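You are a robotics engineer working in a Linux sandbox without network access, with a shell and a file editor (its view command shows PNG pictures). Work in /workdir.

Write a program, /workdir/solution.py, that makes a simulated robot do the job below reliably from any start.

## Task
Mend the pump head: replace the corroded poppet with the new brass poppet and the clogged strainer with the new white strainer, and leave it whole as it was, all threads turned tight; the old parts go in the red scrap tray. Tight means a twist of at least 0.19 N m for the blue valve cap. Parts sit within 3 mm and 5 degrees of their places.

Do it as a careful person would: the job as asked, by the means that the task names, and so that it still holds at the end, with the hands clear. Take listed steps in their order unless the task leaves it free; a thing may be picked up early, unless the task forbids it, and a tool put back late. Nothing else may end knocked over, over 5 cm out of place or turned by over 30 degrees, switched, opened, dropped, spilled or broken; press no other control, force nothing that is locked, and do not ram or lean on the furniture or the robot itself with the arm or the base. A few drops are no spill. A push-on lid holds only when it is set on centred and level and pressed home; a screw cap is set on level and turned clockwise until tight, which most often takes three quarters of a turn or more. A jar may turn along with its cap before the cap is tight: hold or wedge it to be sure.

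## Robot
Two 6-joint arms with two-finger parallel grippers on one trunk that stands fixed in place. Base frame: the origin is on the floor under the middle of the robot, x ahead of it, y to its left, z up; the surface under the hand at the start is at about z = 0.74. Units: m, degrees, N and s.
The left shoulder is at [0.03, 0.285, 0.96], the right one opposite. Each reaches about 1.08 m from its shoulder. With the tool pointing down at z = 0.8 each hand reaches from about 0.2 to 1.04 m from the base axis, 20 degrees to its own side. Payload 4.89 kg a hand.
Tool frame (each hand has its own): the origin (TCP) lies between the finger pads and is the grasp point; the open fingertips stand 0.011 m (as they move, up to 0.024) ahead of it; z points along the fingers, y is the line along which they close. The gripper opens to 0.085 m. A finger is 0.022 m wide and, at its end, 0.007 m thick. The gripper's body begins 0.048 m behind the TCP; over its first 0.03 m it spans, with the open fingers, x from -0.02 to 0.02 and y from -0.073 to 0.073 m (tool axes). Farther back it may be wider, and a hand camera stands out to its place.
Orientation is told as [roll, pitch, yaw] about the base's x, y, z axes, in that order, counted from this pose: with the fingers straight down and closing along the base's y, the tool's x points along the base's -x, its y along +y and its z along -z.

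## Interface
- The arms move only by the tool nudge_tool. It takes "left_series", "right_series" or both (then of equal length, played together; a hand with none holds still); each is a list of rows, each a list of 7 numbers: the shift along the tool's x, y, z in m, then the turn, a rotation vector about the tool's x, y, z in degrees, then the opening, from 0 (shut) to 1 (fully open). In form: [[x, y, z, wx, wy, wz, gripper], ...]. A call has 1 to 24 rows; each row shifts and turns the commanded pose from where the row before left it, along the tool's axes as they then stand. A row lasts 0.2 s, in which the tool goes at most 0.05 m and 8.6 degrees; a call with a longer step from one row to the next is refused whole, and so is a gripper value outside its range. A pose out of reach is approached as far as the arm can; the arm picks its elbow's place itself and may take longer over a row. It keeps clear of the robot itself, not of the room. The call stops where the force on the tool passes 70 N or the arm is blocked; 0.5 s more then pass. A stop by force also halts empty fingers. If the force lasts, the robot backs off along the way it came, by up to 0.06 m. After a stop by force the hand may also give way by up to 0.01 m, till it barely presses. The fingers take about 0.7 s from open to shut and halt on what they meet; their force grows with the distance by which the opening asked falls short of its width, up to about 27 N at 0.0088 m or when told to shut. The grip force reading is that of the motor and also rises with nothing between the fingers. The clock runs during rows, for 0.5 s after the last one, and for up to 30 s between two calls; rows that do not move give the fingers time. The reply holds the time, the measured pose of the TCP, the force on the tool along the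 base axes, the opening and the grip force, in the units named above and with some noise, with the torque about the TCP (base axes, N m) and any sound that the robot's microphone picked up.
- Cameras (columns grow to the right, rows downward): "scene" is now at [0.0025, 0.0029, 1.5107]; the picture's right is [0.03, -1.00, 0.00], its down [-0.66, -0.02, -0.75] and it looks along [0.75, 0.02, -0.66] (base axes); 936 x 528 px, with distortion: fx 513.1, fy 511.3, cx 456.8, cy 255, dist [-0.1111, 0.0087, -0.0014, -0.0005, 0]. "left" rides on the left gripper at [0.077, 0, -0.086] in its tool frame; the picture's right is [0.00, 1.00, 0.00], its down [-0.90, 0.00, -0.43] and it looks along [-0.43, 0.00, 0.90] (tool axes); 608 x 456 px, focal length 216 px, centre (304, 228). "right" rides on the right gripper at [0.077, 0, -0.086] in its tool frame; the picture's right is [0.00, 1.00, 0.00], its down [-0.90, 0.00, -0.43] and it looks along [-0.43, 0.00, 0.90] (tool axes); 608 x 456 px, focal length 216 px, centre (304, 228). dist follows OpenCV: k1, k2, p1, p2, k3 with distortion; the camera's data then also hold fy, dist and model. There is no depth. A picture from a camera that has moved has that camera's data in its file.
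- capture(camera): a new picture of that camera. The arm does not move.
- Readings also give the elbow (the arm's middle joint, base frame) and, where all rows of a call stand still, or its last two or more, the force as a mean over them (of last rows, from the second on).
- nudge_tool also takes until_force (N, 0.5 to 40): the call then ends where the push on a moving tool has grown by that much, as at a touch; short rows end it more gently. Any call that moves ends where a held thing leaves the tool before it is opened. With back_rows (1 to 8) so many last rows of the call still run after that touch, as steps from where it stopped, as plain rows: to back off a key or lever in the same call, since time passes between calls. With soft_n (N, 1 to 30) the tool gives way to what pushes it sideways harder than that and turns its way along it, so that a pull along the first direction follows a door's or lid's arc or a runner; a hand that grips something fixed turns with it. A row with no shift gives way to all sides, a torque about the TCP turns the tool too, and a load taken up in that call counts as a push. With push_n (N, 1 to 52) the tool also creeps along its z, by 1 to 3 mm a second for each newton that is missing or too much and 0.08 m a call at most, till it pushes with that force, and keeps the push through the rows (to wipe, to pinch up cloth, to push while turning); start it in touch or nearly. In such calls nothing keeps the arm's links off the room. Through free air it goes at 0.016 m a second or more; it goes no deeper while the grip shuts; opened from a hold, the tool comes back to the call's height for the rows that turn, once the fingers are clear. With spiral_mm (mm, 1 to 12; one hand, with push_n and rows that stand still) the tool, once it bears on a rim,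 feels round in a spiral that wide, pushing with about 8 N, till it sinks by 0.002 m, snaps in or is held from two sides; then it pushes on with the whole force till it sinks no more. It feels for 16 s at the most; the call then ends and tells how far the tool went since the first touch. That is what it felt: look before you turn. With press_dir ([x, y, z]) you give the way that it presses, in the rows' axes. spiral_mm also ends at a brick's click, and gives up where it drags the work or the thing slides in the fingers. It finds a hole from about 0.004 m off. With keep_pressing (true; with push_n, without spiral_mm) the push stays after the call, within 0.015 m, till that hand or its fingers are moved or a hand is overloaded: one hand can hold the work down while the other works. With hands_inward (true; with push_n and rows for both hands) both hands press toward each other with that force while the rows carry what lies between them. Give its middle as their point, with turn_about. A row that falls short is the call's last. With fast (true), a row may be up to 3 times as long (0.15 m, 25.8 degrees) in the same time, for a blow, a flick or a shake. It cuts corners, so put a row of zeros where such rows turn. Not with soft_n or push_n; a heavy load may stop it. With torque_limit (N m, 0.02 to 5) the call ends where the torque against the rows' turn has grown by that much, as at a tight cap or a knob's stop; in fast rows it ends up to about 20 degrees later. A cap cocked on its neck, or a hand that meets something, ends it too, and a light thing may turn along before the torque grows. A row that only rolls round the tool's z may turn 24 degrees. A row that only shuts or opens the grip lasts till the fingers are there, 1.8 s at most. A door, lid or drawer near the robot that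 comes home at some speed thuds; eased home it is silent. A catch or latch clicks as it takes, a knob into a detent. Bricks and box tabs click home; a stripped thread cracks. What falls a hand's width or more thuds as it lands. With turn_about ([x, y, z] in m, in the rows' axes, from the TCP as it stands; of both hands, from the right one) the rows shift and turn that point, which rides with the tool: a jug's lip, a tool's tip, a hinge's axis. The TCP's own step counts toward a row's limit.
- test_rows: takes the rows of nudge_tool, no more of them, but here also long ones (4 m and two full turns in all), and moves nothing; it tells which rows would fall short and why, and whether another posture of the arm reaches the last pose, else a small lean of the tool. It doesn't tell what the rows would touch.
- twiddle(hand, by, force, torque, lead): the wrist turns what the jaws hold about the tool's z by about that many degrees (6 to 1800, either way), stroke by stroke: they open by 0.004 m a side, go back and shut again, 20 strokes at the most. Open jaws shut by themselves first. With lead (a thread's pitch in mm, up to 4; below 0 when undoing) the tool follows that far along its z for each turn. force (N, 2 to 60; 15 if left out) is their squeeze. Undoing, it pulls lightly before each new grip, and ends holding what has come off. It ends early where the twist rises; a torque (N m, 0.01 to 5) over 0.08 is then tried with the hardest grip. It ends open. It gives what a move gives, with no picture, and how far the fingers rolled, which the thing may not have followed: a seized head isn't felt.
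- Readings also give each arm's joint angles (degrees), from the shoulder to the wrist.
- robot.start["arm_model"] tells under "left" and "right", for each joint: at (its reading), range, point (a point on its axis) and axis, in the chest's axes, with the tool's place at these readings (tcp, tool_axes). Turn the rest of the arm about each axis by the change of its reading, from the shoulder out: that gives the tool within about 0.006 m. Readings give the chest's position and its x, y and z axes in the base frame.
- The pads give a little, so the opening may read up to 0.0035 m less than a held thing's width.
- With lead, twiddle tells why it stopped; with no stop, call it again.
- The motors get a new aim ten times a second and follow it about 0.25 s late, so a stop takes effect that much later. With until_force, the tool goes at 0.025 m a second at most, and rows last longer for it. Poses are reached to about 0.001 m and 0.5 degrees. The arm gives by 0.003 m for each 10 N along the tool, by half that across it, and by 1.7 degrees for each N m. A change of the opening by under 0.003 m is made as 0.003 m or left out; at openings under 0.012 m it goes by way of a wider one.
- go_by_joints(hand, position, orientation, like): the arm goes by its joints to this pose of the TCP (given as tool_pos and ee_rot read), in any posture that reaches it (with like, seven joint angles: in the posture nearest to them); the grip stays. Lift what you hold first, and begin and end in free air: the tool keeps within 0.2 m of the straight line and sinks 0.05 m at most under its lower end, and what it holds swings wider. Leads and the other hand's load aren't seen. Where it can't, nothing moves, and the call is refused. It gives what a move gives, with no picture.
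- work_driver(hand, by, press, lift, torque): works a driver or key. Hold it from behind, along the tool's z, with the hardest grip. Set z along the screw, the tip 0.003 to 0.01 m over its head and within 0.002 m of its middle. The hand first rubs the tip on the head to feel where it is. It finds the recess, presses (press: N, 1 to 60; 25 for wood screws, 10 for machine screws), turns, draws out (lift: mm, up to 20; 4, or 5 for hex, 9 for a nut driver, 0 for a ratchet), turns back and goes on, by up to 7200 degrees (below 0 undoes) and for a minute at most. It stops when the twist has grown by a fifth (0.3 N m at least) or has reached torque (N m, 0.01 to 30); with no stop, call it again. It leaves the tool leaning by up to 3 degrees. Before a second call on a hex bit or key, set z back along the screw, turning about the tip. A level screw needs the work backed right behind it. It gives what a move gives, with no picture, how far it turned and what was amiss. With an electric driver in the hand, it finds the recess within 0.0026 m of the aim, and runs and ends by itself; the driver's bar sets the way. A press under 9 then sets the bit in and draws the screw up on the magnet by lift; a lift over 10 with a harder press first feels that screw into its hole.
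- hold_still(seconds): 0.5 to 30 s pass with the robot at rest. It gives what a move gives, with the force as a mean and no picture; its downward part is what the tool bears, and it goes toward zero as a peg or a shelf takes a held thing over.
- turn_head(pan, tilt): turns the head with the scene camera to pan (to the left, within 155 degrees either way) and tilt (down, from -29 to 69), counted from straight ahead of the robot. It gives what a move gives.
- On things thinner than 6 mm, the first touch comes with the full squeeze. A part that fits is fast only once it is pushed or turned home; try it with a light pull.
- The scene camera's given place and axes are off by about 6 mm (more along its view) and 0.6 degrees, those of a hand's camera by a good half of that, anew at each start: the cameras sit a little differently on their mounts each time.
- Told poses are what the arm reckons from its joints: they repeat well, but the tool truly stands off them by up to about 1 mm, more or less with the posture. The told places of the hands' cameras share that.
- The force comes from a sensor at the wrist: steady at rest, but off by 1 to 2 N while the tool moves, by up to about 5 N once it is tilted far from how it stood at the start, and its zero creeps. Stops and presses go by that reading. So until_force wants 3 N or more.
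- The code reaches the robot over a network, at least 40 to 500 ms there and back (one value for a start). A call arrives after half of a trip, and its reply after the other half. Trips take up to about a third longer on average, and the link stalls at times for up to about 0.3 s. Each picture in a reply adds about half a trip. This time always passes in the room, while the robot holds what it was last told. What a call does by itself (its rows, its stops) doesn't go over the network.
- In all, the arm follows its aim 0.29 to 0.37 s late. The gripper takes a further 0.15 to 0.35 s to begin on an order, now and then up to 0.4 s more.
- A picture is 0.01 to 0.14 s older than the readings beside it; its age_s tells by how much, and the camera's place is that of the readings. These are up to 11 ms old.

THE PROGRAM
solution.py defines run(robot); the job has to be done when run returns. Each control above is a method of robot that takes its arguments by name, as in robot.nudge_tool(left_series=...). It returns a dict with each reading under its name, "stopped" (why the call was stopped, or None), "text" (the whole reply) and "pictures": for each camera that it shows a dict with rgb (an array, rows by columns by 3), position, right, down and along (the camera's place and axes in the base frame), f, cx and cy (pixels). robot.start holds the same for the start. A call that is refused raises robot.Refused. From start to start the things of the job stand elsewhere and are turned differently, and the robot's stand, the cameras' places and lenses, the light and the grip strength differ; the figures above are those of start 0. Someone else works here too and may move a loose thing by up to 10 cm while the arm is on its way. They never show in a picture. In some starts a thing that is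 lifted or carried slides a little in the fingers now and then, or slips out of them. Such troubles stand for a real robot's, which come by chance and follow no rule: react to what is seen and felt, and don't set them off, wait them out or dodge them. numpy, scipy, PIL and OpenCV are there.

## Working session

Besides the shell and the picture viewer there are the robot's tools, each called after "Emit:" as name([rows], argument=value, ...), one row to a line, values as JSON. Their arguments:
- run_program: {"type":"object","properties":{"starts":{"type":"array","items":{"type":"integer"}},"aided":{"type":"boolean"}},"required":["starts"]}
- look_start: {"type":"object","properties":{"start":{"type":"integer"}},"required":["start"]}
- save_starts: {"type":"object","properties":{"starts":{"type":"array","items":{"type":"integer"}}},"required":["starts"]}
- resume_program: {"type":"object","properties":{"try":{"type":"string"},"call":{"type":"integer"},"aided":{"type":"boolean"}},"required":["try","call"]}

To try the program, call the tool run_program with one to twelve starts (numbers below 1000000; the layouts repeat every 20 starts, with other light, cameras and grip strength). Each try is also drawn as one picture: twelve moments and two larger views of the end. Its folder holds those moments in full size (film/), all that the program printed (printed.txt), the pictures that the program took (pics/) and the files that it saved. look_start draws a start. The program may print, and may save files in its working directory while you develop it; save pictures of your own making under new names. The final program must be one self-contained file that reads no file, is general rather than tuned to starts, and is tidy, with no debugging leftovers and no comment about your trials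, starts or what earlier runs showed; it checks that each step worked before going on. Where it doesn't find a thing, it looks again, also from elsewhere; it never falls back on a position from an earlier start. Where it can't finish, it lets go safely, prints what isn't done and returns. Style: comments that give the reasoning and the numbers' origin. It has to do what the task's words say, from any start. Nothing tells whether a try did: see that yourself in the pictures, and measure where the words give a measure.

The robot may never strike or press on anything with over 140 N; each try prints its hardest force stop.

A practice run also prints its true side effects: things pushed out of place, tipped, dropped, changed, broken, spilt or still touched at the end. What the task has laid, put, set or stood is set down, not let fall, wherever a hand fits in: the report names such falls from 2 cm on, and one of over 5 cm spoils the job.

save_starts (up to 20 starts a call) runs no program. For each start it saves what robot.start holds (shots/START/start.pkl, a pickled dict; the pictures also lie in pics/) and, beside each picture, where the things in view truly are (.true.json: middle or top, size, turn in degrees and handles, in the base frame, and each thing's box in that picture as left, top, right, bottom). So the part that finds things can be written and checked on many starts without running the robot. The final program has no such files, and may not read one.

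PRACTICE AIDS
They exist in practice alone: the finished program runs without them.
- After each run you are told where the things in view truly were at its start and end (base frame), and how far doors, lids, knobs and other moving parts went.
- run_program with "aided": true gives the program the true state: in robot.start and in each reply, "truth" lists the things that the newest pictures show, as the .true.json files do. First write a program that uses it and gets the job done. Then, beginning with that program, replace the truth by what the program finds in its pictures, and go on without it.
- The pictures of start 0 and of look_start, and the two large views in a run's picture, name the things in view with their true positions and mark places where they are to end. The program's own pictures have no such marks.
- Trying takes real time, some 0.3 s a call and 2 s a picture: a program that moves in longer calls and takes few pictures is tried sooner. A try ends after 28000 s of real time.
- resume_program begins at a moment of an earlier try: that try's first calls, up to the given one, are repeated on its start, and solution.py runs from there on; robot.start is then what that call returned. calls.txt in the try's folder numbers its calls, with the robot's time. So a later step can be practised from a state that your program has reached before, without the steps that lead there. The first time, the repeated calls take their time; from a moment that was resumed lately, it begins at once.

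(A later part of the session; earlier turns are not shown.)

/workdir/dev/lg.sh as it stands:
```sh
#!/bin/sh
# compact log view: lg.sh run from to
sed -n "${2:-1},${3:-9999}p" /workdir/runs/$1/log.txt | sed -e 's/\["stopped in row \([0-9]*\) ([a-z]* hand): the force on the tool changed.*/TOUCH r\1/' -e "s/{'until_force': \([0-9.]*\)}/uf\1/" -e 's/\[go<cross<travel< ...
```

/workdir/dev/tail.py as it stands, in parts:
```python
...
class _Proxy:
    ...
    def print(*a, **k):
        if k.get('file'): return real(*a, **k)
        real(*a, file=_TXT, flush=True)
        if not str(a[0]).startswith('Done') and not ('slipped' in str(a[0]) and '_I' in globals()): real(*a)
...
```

Emit:
run_program(starts=[20,21,22,23,25,27,28,30,33,35], aided=true)

```text
start 20: the program ran to its end; ended at 921 s after 397 calls; force stops 0; side effects: rw spring on the floor; picture: runs/016_start20/film.png
truly, at the start (base frame, m): brass poppet middle [0.742, 0.006, 0.76], turned -29.0 degrees; white strainer middle [0.864, 0.215, 0.763], turned -144.0 degrees; blue valve cap middle [0.84, 0.0, 0.881], turned -90.0 degrees; red scrap tray top [0.87, -0.27, 0.744], turned -90.0 degrees
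truly, at the end (base frame, m): brass poppet middle [0.872, -0.001, 0.87], turned -79.0 degrees; white strainer middle [0.69, 0.04, 0.763], turned 174.0 degrees; blue valve cap middle [0.69, -0.08, 0.764], turned -10.0 degrees; corroded poppet middle [0.87, -0.23, 0.764], turned -91.0 degrees; clogged strainer middle [0.849, -0.075, 0.825], turned -90.0 degrees; red scrap tray top [0.87, -0.27, 0.744], turned -90.0 degrees; red scrap tray middle [0.87, -0.27, 0.757], turned -90.0 degrees
STUCK the clogged strainer is nowhere to be seen
STUCK the brass poppet is nowhere to be seen
STUCK no hand can get at the spring
STUCK the white strainer could not be brought to the pump
calls 397 cpu 116

start 21: the program ran to its end; ended at 1019 s after 413 calls; force stops 0; side effects: none; picture: runs/016_start21/film.png
truly, at the start (base frame, m): brass poppet middle [0.873, 0.258, 0.76], turned 50.0 degrees; white strainer middle [0.766, 0.254, 0.763], turned -147.0 degrees; blue valve cap middle [0.84, 0.1, 0.881], turned -90.0 degrees; red scrap tray top [0.87, -0.17, 0.744], turned -90.0 degrees
truly, at the end (base frame, m): brass poppet middle [0.868, 0.28, 0.76], turned 74.0 degrees; valve spring middle [0.867, 0.28, 0.766], turned -90.0 degrees; white strainer middle [0.615, -0.065, 0.76], turned 129.0 degrees; blue valve cap middle [0.685, 0.105, 0.764], turned -16.0 degrees; corroded poppet middle [0.841, 0.116, 0.867], turned -153.0 degrees; clogged strainer middle [0.866, -0.182, 0.764], turned -90.0 degrees; red scrap tray top [0.87, -0.17, 0.744], turned -90.0 degrees; leaflet middle [1.139, 0.148, 0.873], turned -104.0 degrees; red scrap tray middle [0.87, -0.17, 0.757], turned -90.0 degrees
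STUCK the corroded poppet is nowhere to be seen
STUCK the brass poppet could not be brought to the pump
STUCK the spring could not be brought to the pump
STUCK the white strainer is nowhere to be seen
calls 413 cpu 105

start 22: the program ran to its end; ended at 744 s after 315 calls; force stops 0; side effects: none; picture: runs/016_start22/film.png
truly, at the start (base frame, m): brass poppet middle [0.732, 0.16, 0.76], turned 56.0 degrees; white strainer middle [0.781, 0.103, 0.763], turned 72.0 degrees; blue valve cap middle [0.89, 0.15, 0.881], turned -90.0 degrees; red scrap tray top [0.92, -0.12, 0.744], turned -90.0 degrees
truly, at the end (base frame, m): white strainer middle [0.89, 0.15, 0.875], turned 73.0 degrees; blue valve cap middle [0.881, 0.35, 0.764], turned -11.0 degrees; corroded poppet middle [0.924, -0.077, 0.753], turned 27.0 degrees; clogged strainer middle [0.921, -0.137, 0.767], turned -150.0 degrees; red scrap tray top [0.92, -0.12, 0.744], turned -90.0 degrees; leaflet middle [1.174, 0.276, 0.873], turned -84.0 degrees; red scrap tray middle [0.92, -0.12, 0.757], turned -90.0 degrees
calls 315 cpu 43

start 23: the program ran to its end; ended at 528 s after 226 calls; force stops 0; side effects: none; picture: runs/016_start23/film.png
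truly, at the start (base frame, m): brass poppet middle [0.733, 0.068, 0.76], turned -102.0 degrees; white strainer middle [0.799, 0.37, 0.763], turned 96.0 degrees; blue valve cap middle [0.84, 0.05, 0.881], turned -90.0 degrees; red scrap tray top [0.87, -0.22, 0.744], turned -90.0 degrees
truly, at the end (base frame, m): valve spring middle [0.706, 0.032, 0.749], turned 1.0 degrees; white strainer middle [0.84, 0.05, 0.875], turned 102.0 degrees; blue valve cap middle [0.83, 0.249, 0.764], turned -10.0 degrees; corroded poppet middle [0.87, -0.175, 0.753], turned -7.0 degrees; clogged strainer middle [0.87, -0.237, 0.767], turned -90.0 degrees; red scrap tray top [0.87, -0.22, 0.744], turned -90.0 degrees; red scrap tray middle [0.87, -0.22, 0.757], turned -90.0 degrees; leaflet middle [1.165, 0.174, 0.873], turned -82.0 degrees
STUCK the spring could not be brought to the pump
calls 226 cpu 24

start 25: the program ran to its end; ended at 757 s after 292 calls; force stops 0; side effects: none; picture: runs/016_start25/film.png
truly, at the start (base frame, m): brass poppet middle [0.858, 0.23, 0.76], turned -49.0 degrees; white strainer middle [0.734, 0.099, 0.763], turned -177.0 degrees; blue valve cap middle [0.84, 0.05, 0.881], turned -90.0 degrees; red scrap tray top [0.87, -0.22, 0.744], turned -90.0 degrees
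truly, at the end (base frame, m): white strainer middle [0.841, 0.05, 0.875], turned -111.0 degrees; blue valve cap middle [0.688, -0.009, 0.764], turned -12.0 degrees; corroded poppet middle [0.868, -0.252, 0.764], turned -90.0 degrees; clogged strainer middle [0.823, -0.074, 0.76], turned 71.0 degrees; red scrap tray top [0.87, -0.22, 0.744], turned -90.0 degrees; leaflet middle [1.123, 0.168, 0.873], turned -80.0 degrees; red scrap tray middle [0.87, -0.22, 0.757], turned -90.0 degrees
STUCK no hand can get at the clogged strainer
STUCK the spring could not be brought to the pump
calls 292 cpu 41

start 27: the program ran to its end; ended at 764 s after 325 calls; force stops 0; side effects: none; picture: runs/016_start27/film.png
truly, at the start (base frame, m): brass poppet middle [0.665, -0.004, 0.76], turned 114.0 degrees; white strainer middle [0.73, 0.133, 0.763], turned 137.0 degrees; blue valve cap middle [0.84, 0.0, 0.881], turned -90.0 degrees; red scrap tray top [0.87, -0.27, 0.744], turned -90.0 degrees; red scrap tray middle [0.87, -0.27, 0.757], turned -90.0 degrees
truly, at the end (base frame, m): brass poppet middle [0.84, 0.0, 0.872], turned 130.0 degrees; valve spring middle [0.841, 0.0, 0.878], turned -175.0 degrees; white strainer middle [0.84, 0.001, 0.875], turned 62.0 degrees; blue valve cap middle [0.705, -0.085, 0.764], turned -13.0 degrees; corroded poppet middle [0.837, -0.055, 0.821], turned 162.0 degrees; clogged strainer middle [0.869, -0.276, 0.764], turned 90.0 degrees; red scrap tray top [0.87, -0.275, 0.744], turned -88.0 degrees; red scrap tray middle [0.87, -0.275, 0.757], turned -88.0 degrees; leaflet middle [1.181, 0.064, 0.873], turned -76.0 degrees
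STUCK the corroded poppet is nowhere to be seen
calls 325 cpu 76

start 28: the program ran to its end; ended at 926 s after 388 calls; force stops 1, the hardest at 70 N; side effects: none; picture: runs/016_start28/film.png
truly, at the start (base frame, m): brass poppet middle [0.884, 0.236, 0.76], turned 8.0 degrees; white strainer middle [0.799, 0.2, 0.763], turned 32.0 degrees; blue valve cap middle [0.84, 0.0, 0.881], turned -90.0 degrees; red scrap tray top [0.87, -0.27, 0.744], turned -90.0 degrees; red scrap tray middle [0.87, -0.27, 0.757], turned -90.0 degrees
truly, at the end (base frame, m): brass poppet middle [0.796, -0.188, 0.749], turned -20.0 degrees; white strainer middle [0.691, 0.121, 0.76], turned -91.0 degrees; blue valve cap middle [0.69, 0.001, 0.764], turned -11.0 degrees; clogged strainer middle [0.873, -0.01, 0.885], turned -99.0 degrees; red scrap tray top [0.87, -0.27, 0.744], turned -90.0 degrees; leaflet middle [1.098, 0.123, 0.873], turned -85.0 degrees; red scrap tray middle [0.87, -0.27, 0.757], turned -90.0 degrees
STUCK no hand can get at the clogged strainer
STUCK the spring is nowhere to be seen
STUCK the corroded poppet is nowhere to be seen
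STUCK the brass poppet is jammed in the pump
STUCK the spring is nowhere to be seen
STUCK the white strainer could not be brought to the pump
calls 388 cpu 123

start 30: the program ran to its end; ended at 1043 s after 388 calls; force stops 0; side effects: rw strainer on the floor; rw spring on the floor; picture: runs/016_start30/film.png
truly, at the start (base frame, m): brass poppet middle [0.871, 0.24, 0.76], turned -48.0 degrees; white strainer middle [0.71, -0.084, 0.763], turned -89.0 degrees; blue valve cap middle [0.84, 0.0, 0.881], turned -90.0 degrees; red scrap tray top [0.87, -0.27, 0.744], turned -90.0 degrees; red scrap tray middle [0.87, -0.27, 0.757], turned -90.0 degrees
truly, at the end (base frame, m): brass poppet middle [0.84, -0.001, 0.872], turned 101.0 degrees; blue valve cap middle [0.69, 0.041, 0.764], turned -10.0 degrees; corroded poppet middle [0.871, -0.228, 0.764], turned -180.0 degrees; clogged strainer middle [0.868, -0.282, 0.764], turned 90.0 degrees; red scrap tray top [0.87, -0.27, 0.744], turned -90.0 degrees; red scrap tray middle [0.87, -0.27, 0.757], turned -90.0 degrees; leaflet middle [1.158, -0.029, 0.873], turned -79.0 degrees
STUCK the spring is nowhere to be seen
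STUCK the white strainer is nowhere to be seen
calls 388 cpu 99

start 33: the program ran to its end; ended at 1083 s after 392 calls; force stops 0; side effects: rw strainer on the floor; rw strainer old on the floor; rw spring on the floor; picture: runs/016_start33/film.png
truly, at the start (base frame, m): brass poppet middle [0.671, 0.031, 0.76], turned 11.0 degrees; white strainer middle [0.748, 0.218, 0.763], turned -143.0 degrees; blue valve cap middle [0.84, -0.05, 0.881], turned -90.0 degrees; red scrap tray top [0.87, -0.32, 0.744], turned -90.0 degrees
truly, at the end (base frame, m): brass poppet middle [0.84, -0.05, 0.872], turned 45.0 degrees; valve spring middle [0.408, -0.265, 0.009], turned 129.0 degrees; white strainer middle [0.644, 0.25, 0.02], turned 101.0 degrees; blue valve cap middle [0.69, -0.07, 0.764], turned -11.0 degrees; corroded poppet middle [0.87, -0.343, 0.753], turned 25.0 degrees; red scrap tray top [0.87, -0.32, 0.744], turned -90.0 degrees; red scrap tray middle [0.87, -0.32, 0.757], turned -90.0 degrees; leaflet middle [1.169, 0.002, 0.873], turned -92.0 degrees
STUCK the clogged strainer is nowhere to be seen
STUCK the spring is nowhere to be seen
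STUCK the white strainer is nowhere to be seen
calls 392 cpu 114

start 35: the program ran to its end; ended at 955 s after 428 calls; force stops 0; side effects: rw strainer on the floor; picture: runs/016_start35/film.png
truly, at the start (base frame, m): brass poppet middle [0.827, 0.28, 0.76], turned -13.0 degrees; white strainer middle [0.694, 0.208, 0.763], turned -100.0 degrees; blue valve cap middle [0.84, 0.0, 0.881], turned -90.0 degrees; red scrap tray top [0.87, -0.27, 0.744], turned -90.0 degrees; red scrap tray middle [0.87, -0.27, 0.757], turned -90.0 degrees
truly, at the end (base frame, m): brass poppet middle [0.709, -0.1, 0.76], turned 135.0 degrees; valve spring middle [0.854, -0.02, 0.873], turned -121.0 degrees; white strainer middle [0.442, 0.176, 0.02], turned -105.0 degrees; blue valve cap middle [0.69, -0.001, 0.764], turned -11.0 degrees; corroded poppet middle [0.849, -0.014, 0.869], turned -118.0 degrees; clogged strainer middle [0.869, -0.259, 0.767], turned -89.0 degrees; red scrap tray top [0.87, -0.27, 0.744], turned -90.0 degrees; gasket carton middle [1.24, 0.53, 0.8], turned -86.0 degrees
STUCK the corroded poppet is nowhere to be seen
STUCK the brass poppet could not be brought to the pump
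STUCK no hand can get at the spring
STUCK the white strainer could not be brought to the pump
calls 428 cpu 131
```

```bash
cd /workdir/runs; for d in 016_*; do echo == $d; grep -A3 "^INJECT\|^FELL\|^STUCK" $d/log.txt | grep "^INJECT\|^FELL\|^STUCK\|\[" | awk '/^INJECT/{printf "%s ", $0; getline; match($0,/\[[a-z_<]*\]/); print substr($0,RSTART,RLENGTH); next} /^FELL|^STUCK/{print "      " $0}' | cut -c1-150; done
```

```text
== 016_start20
INJECT clogged strainer row 4 [go<cross<travel<set_down<carry]
      FELL clogged strainer from [ 0.01  -0.086  0.066] to [ 0.009 -0.075  0.085] tilt 0
      STUCK the clogged strainer is nowhere to be seen
INJECT spring row 6 [go<cross<travel<set_down<carry]
      FELL spring from [-0.098  0.06   0.008] to [-1.067  0.205 -0.731] tilt 90
INJECT corroded poppet row 11 [go<cross<travel<set_down<carry]
      FELL corroded poppet from [ 0.03  -0.242 -0.008] to [ 0.03  -0.23   0.024] tilt 0
INJECT brass poppet row 6 [go<cross<travel<insert<carry]
      FELL brass poppet from [0.    0.    0.074] to [ 0.031 -0.001  0.13 ] tilt 89
      STUCK the brass poppet is nowhere to be seen
      STUCK no hand can get at the spring
INJECT white strainer row 1 [go<cross<travel<set_down<carry]
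      FELL white strainer from [-0.028  0.162 -0.013] to [0.002 0.192 0.023] tilt 0
INJECT white strainer row 7 [go<cross<travel<set_down<carry]
      FELL white strainer from [-0.15   0.04  -0.013] to [-0.107  0.073  0.023] tilt 0
      STUCK the white strainer could not be brought to the pump
== 016_start21
INJECT clogged strainer row 4 [go<cross<travel<set_down<carry]
      FELL clogged strainer from [-0.043 -0.108  0.059] to [-0.217 -0.008  0.02 ] tilt 90
INJECT corroded poppet row 2 [go<cross<travel<set_down<carry]
      FELL corroded poppet from [-0.026 -0.064  0.074] to [-0.007 -0.018  0.138] tilt 16
      STUCK the corroded poppet is nowhere to be seen
INJECT brass poppet row 0 [go<cross<travel<insert<carry]
      FELL brass poppet from [0.025 0.12  0.026] to [0.026 0.122 0.009] tilt 101
      FELL brass poppet from [-0.021  0.238 -0.025] to [-0.014  0.236  0.02 ] tilt 0
      STUCK the brass poppet could not be brought to the pump
      FELL brass poppet from [ 0.03   0.18  -0.012] to [0.028 0.18  0.02 ] tilt 0
      STUCK the spring could not be brought to the pump
INJECT white strainer row 8 [go<cross<travel<insert<carry]
      FELL white strainer from [0.001 0.    0.074] to [-0.225 -0.165  0.02 ] tilt 91
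      STUCK the white strainer is nowhere to be seen
== 016_start22
INJECT clogged strainer row 7 [go<cross<travel<set_down<carry]
      FELL clogged strainer from [-0.068 -0.171  0.031] to [-0.049 -0.13   0.023] tilt 0
INJECT corroded poppet row 10 [go<cross<travel<set_down<carry]
      FELL corroded poppet from [-0.099 -0.238 -0.005] to [-0.1   -0.215  0.009] tilt 101
INJECT brass poppet row 5 [go<cross<travel<insert<carry]
      FELL brass poppet from [-0.038  0.003  0.073] to [-0.225  0.123  0.009] tilt 101
      FELL brass poppet from [-0.103  0.098  0.029] to [-0.128  0.177  0.009] tilt 101
INJECT spring row 3 [go<rise<take_from_bench<carry<tryit]
      FELL spring from [-0.11   0.061 -0.022] to [-0.11   0.059  0.016] tilt 0
INJECT spring row 4 [go<cross<travel<insert<carry]
      FELL spring from [-0.032  0.017  0.094] to [-0.199  0.033  0.016] tilt 180
== 016_start23
INJECT clogged strainer row 10 [go<cross<travel<set_down<carry]
      FELL clogged strainer from [-0.092 -0.2    0.008] to [-0.074 -0.159  0.023] tilt 0
INJECT spring row 8 [go<cross<travel<set_down<carry]
      FELL spring from [-0.131 -0.06  -0.023] to [-0.134 -0.018  0.009] tilt 90
INJECT corroded poppet row 8 [go<cross<travel<set_down<carry]
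      FELL corroded poppet from [-0.083 -0.179  0.009] to [-0.101 -0.122  0.009] tilt 101
      STUCK the spring could not be brought to the pump
== 016_start25
INJECT clogged strainer row 4 [go<cross<travel<set_down<carry]
      FELL clogged strainer from [-0.037 -0.08   0.065] to [-0.017 -0.124  0.02 ] tilt 90
      STUCK no hand can get at the clogged strainer
INJECT spring row 6 [go<cross<travel<set_down<carry]
      FELL spring from [-0.047  0.12   0.018] to [-0.129  0.148  0.009] tilt 90
      FELL brass poppet from [ 0.018  0.179 -0.012] to [0.018 0.142 0.009] tilt 101
INJECT brass poppet row 15 [go<cross<travel<set_down<carry]
      FELL brass poppet from [ 0.003  0.155 -0.027] to [0.013 0.157 0.009] tilt 101
      FELL brass poppet from [ 0.008  0.159 -0.025] to [0.005 0.141 0.009] tilt 101
      FELL spring from [-0.08   0.17  -0.025] to [-0.131  0.282  0.009] tilt 90
INJECT spring row 10 [go<cross<travel<set_down<carry]
      FELL spring from [-0.048  0.215 -0.025] to [-0.109  0.218  0.009] tilt 90
      STUCK the spring could not be brought to the pump
INJECT white strainer row 1 [go<rise<take_from_bench<carry<tryit]
      FELL white strainer from [-0.107  0.048 -0.036] to [-0.106  0.049  0.023] tilt 0
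INJECT white strainer row 1 [go<cross<travel<insert<carry]
      FELL white strainer from [-0.123  0.     0.027] to [-0.166  0.     0.023] tilt 0
== 016_start27
INJECT clogged strainer row 2 [go<cross<travel<set_down<carry]
      FELL clogged strainer from [ 0.008 -0.066  0.106] to [-0.116 -0.217  0.02 ] tilt 90
INJECT corroded poppet row 4 [go<cross<travel<set_down<carry]
      FELL corroded poppet from [ 0.01  -0.088  0.041] to [-0.003 -0.055  0.081] tilt 24
      STUCK the corroded poppet is nowhere to be seen
INJECT spring row 1 [go<cross<travel<insert<carry]
      FELL spring from [-0.051  0.052  0.062] to [-0.137  0.024  0.016] tilt 0
INJECT spring row 0 [go<cross<travel<insert<carry]
      FELL spring from [-0.101  0.019  0.008] to [-0.084  0.008  0.016] tilt 180
INJECT white strainer row 7 [go<cross<travel<insert<carry]
      FELL white strainer from [-0.012  0.015  0.107] to [-0.085  0.228  0.02 ] tilt 90
== 016_start28
INJECT clogged strainer row 1 [go<cross<travel<set_down<carry]
      FELL clogged strainer from [ 0.004 -0.044  0.105] to [-0.     0.001  0.135] tilt 0
      STUCK no hand can get at the clogged strainer
      STUCK the spring is nowhere to be seen
      STUCK the corroded poppet is nowhere to be seen
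INJECT brass poppet row 3 [go<rise<take_from_bench<carry<tryit]
      FELL brass poppet from [ 0.044  0.237 -0.011] to [0.044 0.236 0.02 ] tilt 0
      STUCK the brass poppet is jammed in the pump
      STUCK the spring is nowhere to be seen
INJECT white strainer row 6 [go<cross<travel<set_down<carry]
      FELL white strainer from [-0.096  0.016  0.002] to [-0.082  0.06   0.023] tilt 0
INJECT white strainer row 1 [go<cross<travel<insert<carry]
      FELL white strainer from [-0.056  0.04   0.073] to [-0.082  0.051  0.023] tilt 0
      STUCK the white strainer could not be brought to the pump
== 016_start30
INJECT clogged strainer row 9 [go<cross<travel<set_down<carry]
      FELL clogged strainer from [ 0.023 -0.221  0.018] to [ 0.02 -0.15  0.02] tilt 90
INJECT spring row 7 [go<cross<travel<set_down<carry]
      FELL spring from [-0.077  0.112  0.014] to [-0.197  0.122  0.009] tilt 90
INJECT brass poppet row 1 [go<cross<travel<insert<carry]
      FELL brass poppet from [-0.074  0.106  0.016] to [-0.118  0.216  0.009] tilt 101
INJECT spring row 10 [go<cross<travel<set_down<carry]
      FELL spring from [-0.173  0.018 -0.004] to [-0.502 -0.011 -0.731] tilt 90
      STUCK the spring is nowhere to be seen
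INJECT white strainer row 0 [go<cross<travel<insert<carry]
      FELL white strainer from [-0.098 -0.062  0.017] to [-0.147 -0.06   0.02 ] tilt 90
INJECT white strainer row 7 [go<cross<travel<insert<carry]
      FELL white strainer from [-0.014 -0.009  0.103] to [-0.888 -1.149 -0.717] tilt 180
      STUCK the white strainer is nowhere to be seen
== 016_start33
INJECT clogged strainer row 10 [go<cross<travel<set_down<carry]
      FELL clogged strainer from [ 0.025 -0.244  0.009] to [-0.212 -0.76  -0.717] tilt 0
      STUCK the clogged strainer is nowhere to be seen
INJECT corroded poppet row 5 [go<cross<travel<set_down<carry]
      FELL corroded poppet from [ 0.015 -0.139  0.035] to [-0.018 -0.137  0.009] tilt 101
INJECT brass poppet row 3 [go<cross<travel<insert<carry]
      FELL brass poppet from [-0.075  0.036  0.037] to [-0.125  0.057  0.02 ] tilt 0
INJECT spring row 7 [go<cross<travel<insert<carry]
      FELL spring from [0.001 0.001 0.096] to [-0.432 -0.214 -0.731] tilt 90
      STUCK the spring is nowhere to be seen
INJECT white strainer row 1 [go<cross<travel<set_down<carry]
      FELL white strainer from [-0.106  0.198 -0.012] to [-0.095  0.251  0.023] tilt 0
INJECT white strainer row 7 [go<cross<travel<insert<carry]
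      FELL white strainer from [0.001 0.002 0.105] to [-0.196  0.301 -0.72 ] tilt 90
      STUCK the white strainer is nowhere to be seen
== 016_start35
INJECT spring row 4 [go<rise<lift_out<take_from_pump<carry]
      FELL spring from [-0.    0.    0.07] to [0.001 0.    0.138] tilt 0
      STUCK the corroded poppet is nowhere to be seen
INJECT brass poppet row 1 [go<cross<travel<set_down<carry]
      FELL brass poppet from [-0.034  0.209 -0.012] to [-0.008  0.339  0.009] tilt 101
      STUCK the brass poppet could not be brought to the pump
      STUCK no hand can get at the spring
INJECT white strainer row 6 [go<cross<travel<insert<carry]
      FELL white strainer from [-0.04   0.056  0.074] to [-0.397  0.176 -0.72 ] tilt 90
      STUCK the white strainer could not be brought to the pump
```

```bash
cd /workdir/runs; for d in 015_start4 016_start21 016_start22 016_start25; do echo "== $d"; for n in $(grep -n "slipped" $d/log.txt | cut -d: -f1); do if ! sed -n "$((n-5)),${n}p" $d/log.txt | grep -q INJECT; then W=215 ../dev/lg.sh $d $((n-9)) $((n)) | grep -v "settle\|SHOT"; echo; fi; done; done | tail -75
```

```text
305 616.2 r x1 [0.6878, -0.0525, 0.7762] [-0.1, 0.1, -0.2] F[-0.4, -0.2, 1.2] Tz 0.03 op 0.0568  [grip<close_on<take_from_bench<carry<close_pump] 
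306 618.1 r x6 [0.6873, -0.0519, 0.8362] [-0.1, 0.1, -0.1] F[0.2, -0.3, -0.4] Tz 0.04 op 0.0568  [go<rise<take_from_bench<carry<close_pump] 
307 619.4 r x11 [0.7526, -0.0518, 0.9133] [0.0, 0.1, -0.1] F[0.4, -0.1, 0.6] Tz 0.03 op 0.0485  [T<insert<carry] ['stopped in row 4 (right hand): the held thing left the tool; the commanded pose is now the measured 
The valve cap slipped out of the fingers.

347 692.2 r x2 [0.6895, -0.051, 0.8358] [0.0, 0.1, 0.0] F[-0.1, -0.7, 0.2] Tz 0.02 op 0.0825  [T<take_from_bench<carry] 
     find valve cap 0.70 [ 0.6896 -0.0507  0.74    0.      0.    ] err [-2.4 -0.7] tilt 180 cpu 0.2
     find valve cap 0.50 [ 0.6831 -0.0533  0.74   -2.4147 90.    ] err [-8.9 -3.3] tilt 180 cpu 0.4
349 694.2 r x2 [0.6886, -0.0508, 0.8216] [0.0, 0.1, 0.0] F[0.0, -0.4, 0.7] Tz 0.04 op 0.0825  [go<take_from_bench<carry<close_pump] 
351 698.0 r x7 [0.6899, -0.0508, 0.7756] [0.0, 0.1, 0.0] F[0.1, -0.3, 0.8] Tz 0.05 op 0.0825 uf6 [go<take_from_bench<carry<close_pump] 
352 699.5 r x1 [0.69, -0.0508, 0.7757] [0.1, 0.0, 0.0] F[0.1, -0.4, 0.9] Tz 0.04 op 0.0571  [grip<close_on<take_from_bench<carry<close_pump] 
353 701.0 r x6 [0.6897, -0.051, 0.8299] [0.1, 0.0, 0.0] F[0.0, -0.7, -0.3] Tz 0.03 op 0.0485  [go<rise<take_from_bench<carry<close_pump] ['stopped in row 5 (right hand): the held thing left the tool; the commanded p
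The valve cap slipped out of the fingers.

== 016_start21
207 526.6 l x24 [0.8166, 0.337, 0.8259] [0.1, -26.2, 17.1] F[-0.9, -0.3, -1.4] Tz -0.01 op 0.0356  [T<take_from_bench<carry] 
208 529.1 l x4 [0.8151, 0.3385, 0.8273] [0.4, -26.2, -3.1] F[-0.5, -1.0, -0.9] Tz 0.05 op 0.0356  [T<take_from_bench<carry] 
     find brass poppet 0.28 [0.8242 0.3417 0.74   0.     0.    ] err [-8.8  4.7] tilt 101 cpu 0.2
     find brass poppet 0.69 [   0.8349    0.3374    0.74   -182.9792  100.    ] err [1.9 0.4] tilt 101 cpu 0.5
210 531.7 l x2 [0.8197, 0.338, 0.8124] [0.4, -26.2, -3.1] F[-0.6, -1.3, -0.6] Tz 0.1 op 0.0356  [go<take_from_bench<carry<tryit] 
211 534.6 l x7 [0.8196, 0.3382, 0.7668] [0.4, -26.2, -3.1] F[-0.3, -1.2, -1.6] Tz 0.09 op 0.0356 uf6 [go<take_from_bench<carry<tryit] 
212 536.3 l x1 [0.8196, 0.3382, 0.7668] [0.4, -26.2, -3.1] F[-0.1, -1.3, -1.4] Tz 0.1 op 0.0117  [grip<close_on<take_from_bench<carry<tryit] 
213 538.0 l x6 [0.8194, 0.3381, 0.8274] [0.4, -26.3, -3.1] F[-1.0, -1.2, -1.0] Tz 0.06 op 0.0  [go<rise<take_from_bench<carry<tryit] ['stopped in row 6 (left hand): the held thing left the tool; the commanded pose i
The brass poppet slipped out of the fingers.

     find brass poppet 0.23 [  0.8689   0.2949   0.74    95.0778 100.    ] err [-0.1 14.9] tilt 0 cpu 0.5
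291 690.9 l x2 [0.8699, 0.2806, 0.8401] [0.1, 0.3, 0.4] F[0.8, -0.7, 0.0] Tz 0.0 op 0.0363  [T<take_from_bench<carry] 
     find brass poppet 0.88 [0.8698 0.2807 0.74   0.     0.    ] err [0.8 0.7] tilt 0 cpu 0.2
     find brass poppet 0.22 [  0.8705   0.2662   0.74   -92.2147 100.    ] err [  1.5 -13.8] tilt 0 cpu 0.5
293 693.5 l x2 [0.8699, 0.2804, 0.8251] [0.1, 0.3, 0.4] F[0.9, -0.3, -0.2] Tz 0.02 op 0.0363  [go<take_from_bench<carry<tryit] 
294 696.3 l x7 [0.8698, 0.2802, 0.78] [0.1, 0.3, 0.4] F[1.5, 0.1, -0.2] Tz 0.02 op 0.0363 uf6 [go<take_from_bench<carry<tryit] 
295 698.0 l x1 [0.8698, 0.2802, 0.7801] [0.1, 0.3, 0.4] F[1.8, 0.2, 0.0] Tz 0.0 op 0.0117  [grip<close_on<take_from_bench<carry<tryit] 
296 699.9 l x6 [0.8695, 0.2802, 0.8401] [0.1, 0.2, 0.4] F[1.5, -0.1, -0.6] Tz -0.01 op 0.0  [go<rise<take_from_bench<carry<tryit] ['stopped in row 6 (left hand): the held thing left the tool; the commanded pose is n
The brass poppet slipped out of the fingers.

== 016_start22
204 493.2 l x4 [0.6917, 0.3407, 0.8397] [-0.1, -0.1, -0.3] F[-0.2, -0.2, 1.0] Tz 0.01 op 0.0357  [T<take_from_bench<carry] 
     find brass poppet 0.80 [0.6922 0.3403 0.74   0.     0.    ] err [1.2 0.3] tilt 0 cpu 0.2
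     find brass poppet 0.25 [   0.6905    0.326     0.74   -100.      100.    ] err [ -0.5 -14. ] tilt 0 cpu 0.5
206 495.9 l x2 [0.6919, 0.3403, 0.8245] [0.0, -0.1, -0.3] F[-0.5, 0.2, 0.3] Tz 0.01 op 0.0357  [go<take_from_bench<carry<tryit] 
207 498.9 l x7 [0.6921, 0.3405, 0.7796] [0.0, -0.1, -0.3] F[0.0, 0.1, 0.7] Tz -0.01 op 0.0357 uf6 [go<take_from_bench<carry<tryit] 
208 500.5 l x1 [0.6921, 0.3406, 0.7797] [0.0, -0.1, -0.3] F[0.1, 0.7, 1.0] Tz 0.0 op 0.0116  [grip<close_on<take_from_bench<carry<tryit] 
209 502.8 l x6 [0.6917, 0.3404, 0.8397] [0.0, -0.1, -0.3] F[-0.2, -0.6, 0.2] Tz 0.0 op 0.0116  [go<rise<take_from_bench<carry<tryit] 
210 505.0 l x14 [0.7874, 0.2479, 0.8812] [0.0, 0.0, -0.3] F[-0.1, -0.6, 0.5] Tz -0.01 op 0.0  [T<insert<carry] ['stopped in row 6 (left hand): the held thing left the tool; the commanded pose is now the measured one
The brass poppet slipped out of the fingers.

== 016_start25
138 357.8 r x19 [0.5007, -0.4193, 1.0007] [0.4, 0.1, -0.2] F[-0.1, -0.1, 0.1] Tz -0.03 op 0.036  [go<cross<park<travel<take_from_bench] 
139 362.7 l x19 [0.8602, 0.2289, 0.8429] [0.2, -0.2, 0.1] F[0.5, -0.3, 0.7] Tz 0.0 op 0.036  [T<take_from_bench<carry] 
     find brass poppet 0.85 [0.8585 0.2288 0.74   0.     0.    ] err [ 0.5 -1.2] tilt 0 cpu 0.2
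141 365.3 l x2 [0.8591, 0.2282, 0.828] [0.2, -0.3, 0.2] F[-0.2, 0.2, 0.4] Tz 0.01 op 0.036  [go<take_from_bench<carry<tryit] 
143 369.9 l x7 [0.8584, 0.229, 0.7806] [0.1, -0.3, 0.2] F[0.2, -0.3, 1.7] Tz 0.02 op 0.036 uf6 [go<take_from_bench<carry<tryit] 
144 371.6 l x1 [0.8583, 0.2291, 0.7797] [0.1, -0.3, 0.2] F[-0.4, -0.9, 1.7] Tz 0.01 op 0.0115  [grip<close_on<take_from_bench<carry<tryit] 
145 373.6 l x6 [0.858, 0.2289, 0.8396] [0.1, -0.3, 0.2] F[-0.2, -0.8, 0.0] Tz -0.01 op 0.0  [go<rise<take_from_bench<carry<tryit] ['stopped in row 6 (left hand): the held thing left the tool; the commanded pose is n
The brass poppet slipped out of the fingers.

163 420.4 l x23 [0.8523, 0.206, 0.8266] [-0.2, -12.0, -150.0] F[-0.8, -1.5, 0.8] Tz -0.03 op 0.036  [T<take_from_bench<carry] 
     find brass poppet 0.25 [0.8646 0.2092 0.74   0.     0.    ] err [11.6  2.2] tilt 101 cpu 0.3
     find brass poppet 0.75 [   0.8513    0.2064    0.74   -165.2333  100.    ] err [-1.7 -0.6] tilt 101 cpu 0.6
165 423.6 l x2 [0.8495, 0.2068, 0.8117] [-0.2, -12.0, -150.0] F[-0.1, -1.6, 1.7] Tz -0.03 op 0.036  [go<take_from_bench<carry<tryit] 
166 426.8 l x7 [0.8497, 0.2068, 0.7667] [-0.2, -12.0, -150.0] F[-0.2, -0.6, 0.9] Tz 0.01 op 0.036 uf6 [go<take_from_bench<carry<tryit] 
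167 428.6 l x1 [0.8497, 0.2068, 0.767] [-0.2, -12.0, -150.0] F[-0.3, -0.7, 0.9] Tz 0.0 op 0.0115  [grip<close_on<take_from_bench<carry<tryit] 
168 430.8 l x5 [0.8499, 0.2066, 0.8272] [-0.2, -12.0, -150.0] F[0.4, -0.7, -0.3] Tz -0.03 op 0.0115  [go<rise<take_from_bench<carry<tryit] 
169 432.9 l x24 [0.8483, 0.2084, 0.8271] [-0.4, -12.0, -123.9] F[0.0, -1.4, 1.8] Tz -0.02 op 0.0  [T<set_down<carry] ['stopped in row 4 (left hand): the held thing left the tool; the commanded pose is now the measur
The brass poppet slipped out of the fingers.

     find spring 0.87 [0.7191 0.2026 0.74   0.     0.    ] err [8.1 4.6] tilt 90 cpu 0.2
     find spring 1.02 [ 0.7106  0.1976  0.74   20.9792 90.    ] err [-0.4 -0.4] tilt 90 cpu 0.4
222 590.3 l x2 [0.7179, 0.2024, 0.8128] [-0.2, -26.0, -149.7] F[0.3, -1.4, 2.2] Tz -0.09 op 0.0427  [go<take_from_bench<carry<tryit] 
224 594.9 l x7 [0.7188, 0.2022, 0.7678] [-0.2, -26.0, -149.7] F[-0.3, -1.4, 1.5] Tz -0.09 op 0.0427 uf6 [go<take_from_bench<carry<tryit] 
225 596.8 l x1 [0.7188, 0.2022, 0.7679] [-0.2, -26.0, -149.7] F[0.1, -1.6, 1.5] Tz -0.1 op 0.0196  [grip<close_on<take_from_bench<carry<tryit] 
226 599.1 l x6 [0.7186, 0.2022, 0.8274] [-0.4, -26.3, -149.6] F[-0.3, -1.1, 0.7] Tz -0.08 op 0.0196  [go<rise<take_from_bench<carry<tryit] 
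227 603.9 l x24 [0.7602, 0.2199, 0.827] [-0.3, 11.2, -63.9] F[-1.4, -0.4, -0.5] Tz -0.04 op 0.0  [T<set_down<carry] ['stopped in row 14 (left hand): the held thing left the tool; the commanded pose is now the measur
The spring slipped out of the fingers.
```

```bash
cd /workdir/dev; cat slides.py | head -30; timeout 300 python slides.py | tail -40
```

```text
import sys,re
for f in sys.argv[1:]:
    ref=None
    for l in open(f+'/printed.txt'):
        m=re.match(r"SHOT (\w+) (\w+) (.*) vis (\w+) \((\[.*?\]), 'tilt', (\d+), 'yaw', (\S+)\) rel \[(.*)\]",l)
        if l.startswith(('LOST','MOVED','MISSED','FAILED')): print(f,l.strip()[:100])
        if l.startswith('TOUCH') and abs(float(l.split()[-1]))>0.0012: print(f,l.strip())
        if not m: continue
        rel=[float(x) for x in m[8].split()]
        if m[2]=='gripped': ref=rel
        if m[2] in('lifted','over','over_pump','down','lost') and ref:
            if max(abs(a-b) for a,b in zip(rel,ref))>1.5 or int(m[6])>1 or m[4]=='False': print(f,l.strip(),'ref',ref)
        if m[2] in ('left','left_pump') and int(m[6])>1: print(f,l.strip())
```

```bash
cd /workdir/runs; ls 015_start18 015_start18/film | head -40; grep -n "left the tool" -B3 -A3 015_start18/calls.txt | cut -c1-300 | head; cd ../dev; python - <<'E'
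import pickle
L=pickle.load(open('/workdir/runs/015_start18/log.pkl','rb'))
for e in L:
    if e['kind']=='move' and 'left the tool' in e['reply']['text']: print(e['reply']['text']); print(e['reply'].keys()); print(e['reply']['stopped'])
E
```

```text
015_start18:
calls.txt
film
film.png
log.pkl
log.txt
pics
printed.txt
solution.py

015_start18/film:
00_0s.png
01_25s.png
02_51s.png
03_96s.png
04_122s.png
05_157s.png
06_204s.png
07_258s.png
08_329s.png
09_459s.png
10_574s.png
11_695s.png
t: 385.8
left_tool_pos: [0.4994, 0.4199, 0.9982]
left_ee_rot: [-0.1, 0.0, -0.1]
left_contact_force: [-0.3, -0.2, 0.2]
left_torque: [0.03, -0.03, 0.0]
left_opening: 0.0365
left_grasp_force: 0.1
left_joint angles: [-17.8, -6.4, 0.0, 117.6, 111.2, 89.9, -18.0]
left_elbow: [0.0169, 0.399, 1.3822]
right_tool_pos: [0.8019, 0.0495, 0.8781]
right_ee_rot: [0.1, -0.2, 0.2]
right_contact_force: [0.2, -0.6, -0.1]
right_torque: [0.06, 0.02, 0.0]
right_opening: 0.0
right_grasp_force: 32.6
right_joint angles: [23.6, 62.5, 0.0, 32.9, 95.5, 90.0, 23.3]
right_elbow: [0.403, -0.2632, 1.1568]
right joints allow a turn about the tool's z of: [150.0, -190.0]
chest position: [0.0, -0.0001, 0.96]
chest axes: [[1.0, -0.0001, 0.0], [0.0001, 1.0, 0.0001], [0.0, -0.0001, 1.0]]
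head pan, tilt: [-8.2, 39.9]
stopped in row 5 (right hand): the held thing left the tool; the commanded pose is now the measured one
dict_keys(['stopped', 'text', 't', 'left_tool_pos', 'left_ee_rot', 'left_contact_force', 'left_torque', 'left_opening', 'left_grasp_force', 'left_joint angles', 'left_elbow', 'right_tool_pos', 'right_ee_rot', 'right_contact_force', 'right_torque', 'right_opening', 'right_grasp_force', 'right_joint angles', 'right_elbow', "right joints allow a turn about the tool's z of", 'chest position', 'chest axes', 'head pan, tilt', 'stopped in row 5 (right hand)'])
stopped in row 5 (right hand): the held thing left the tool; the commanded pose is now the measured one
```

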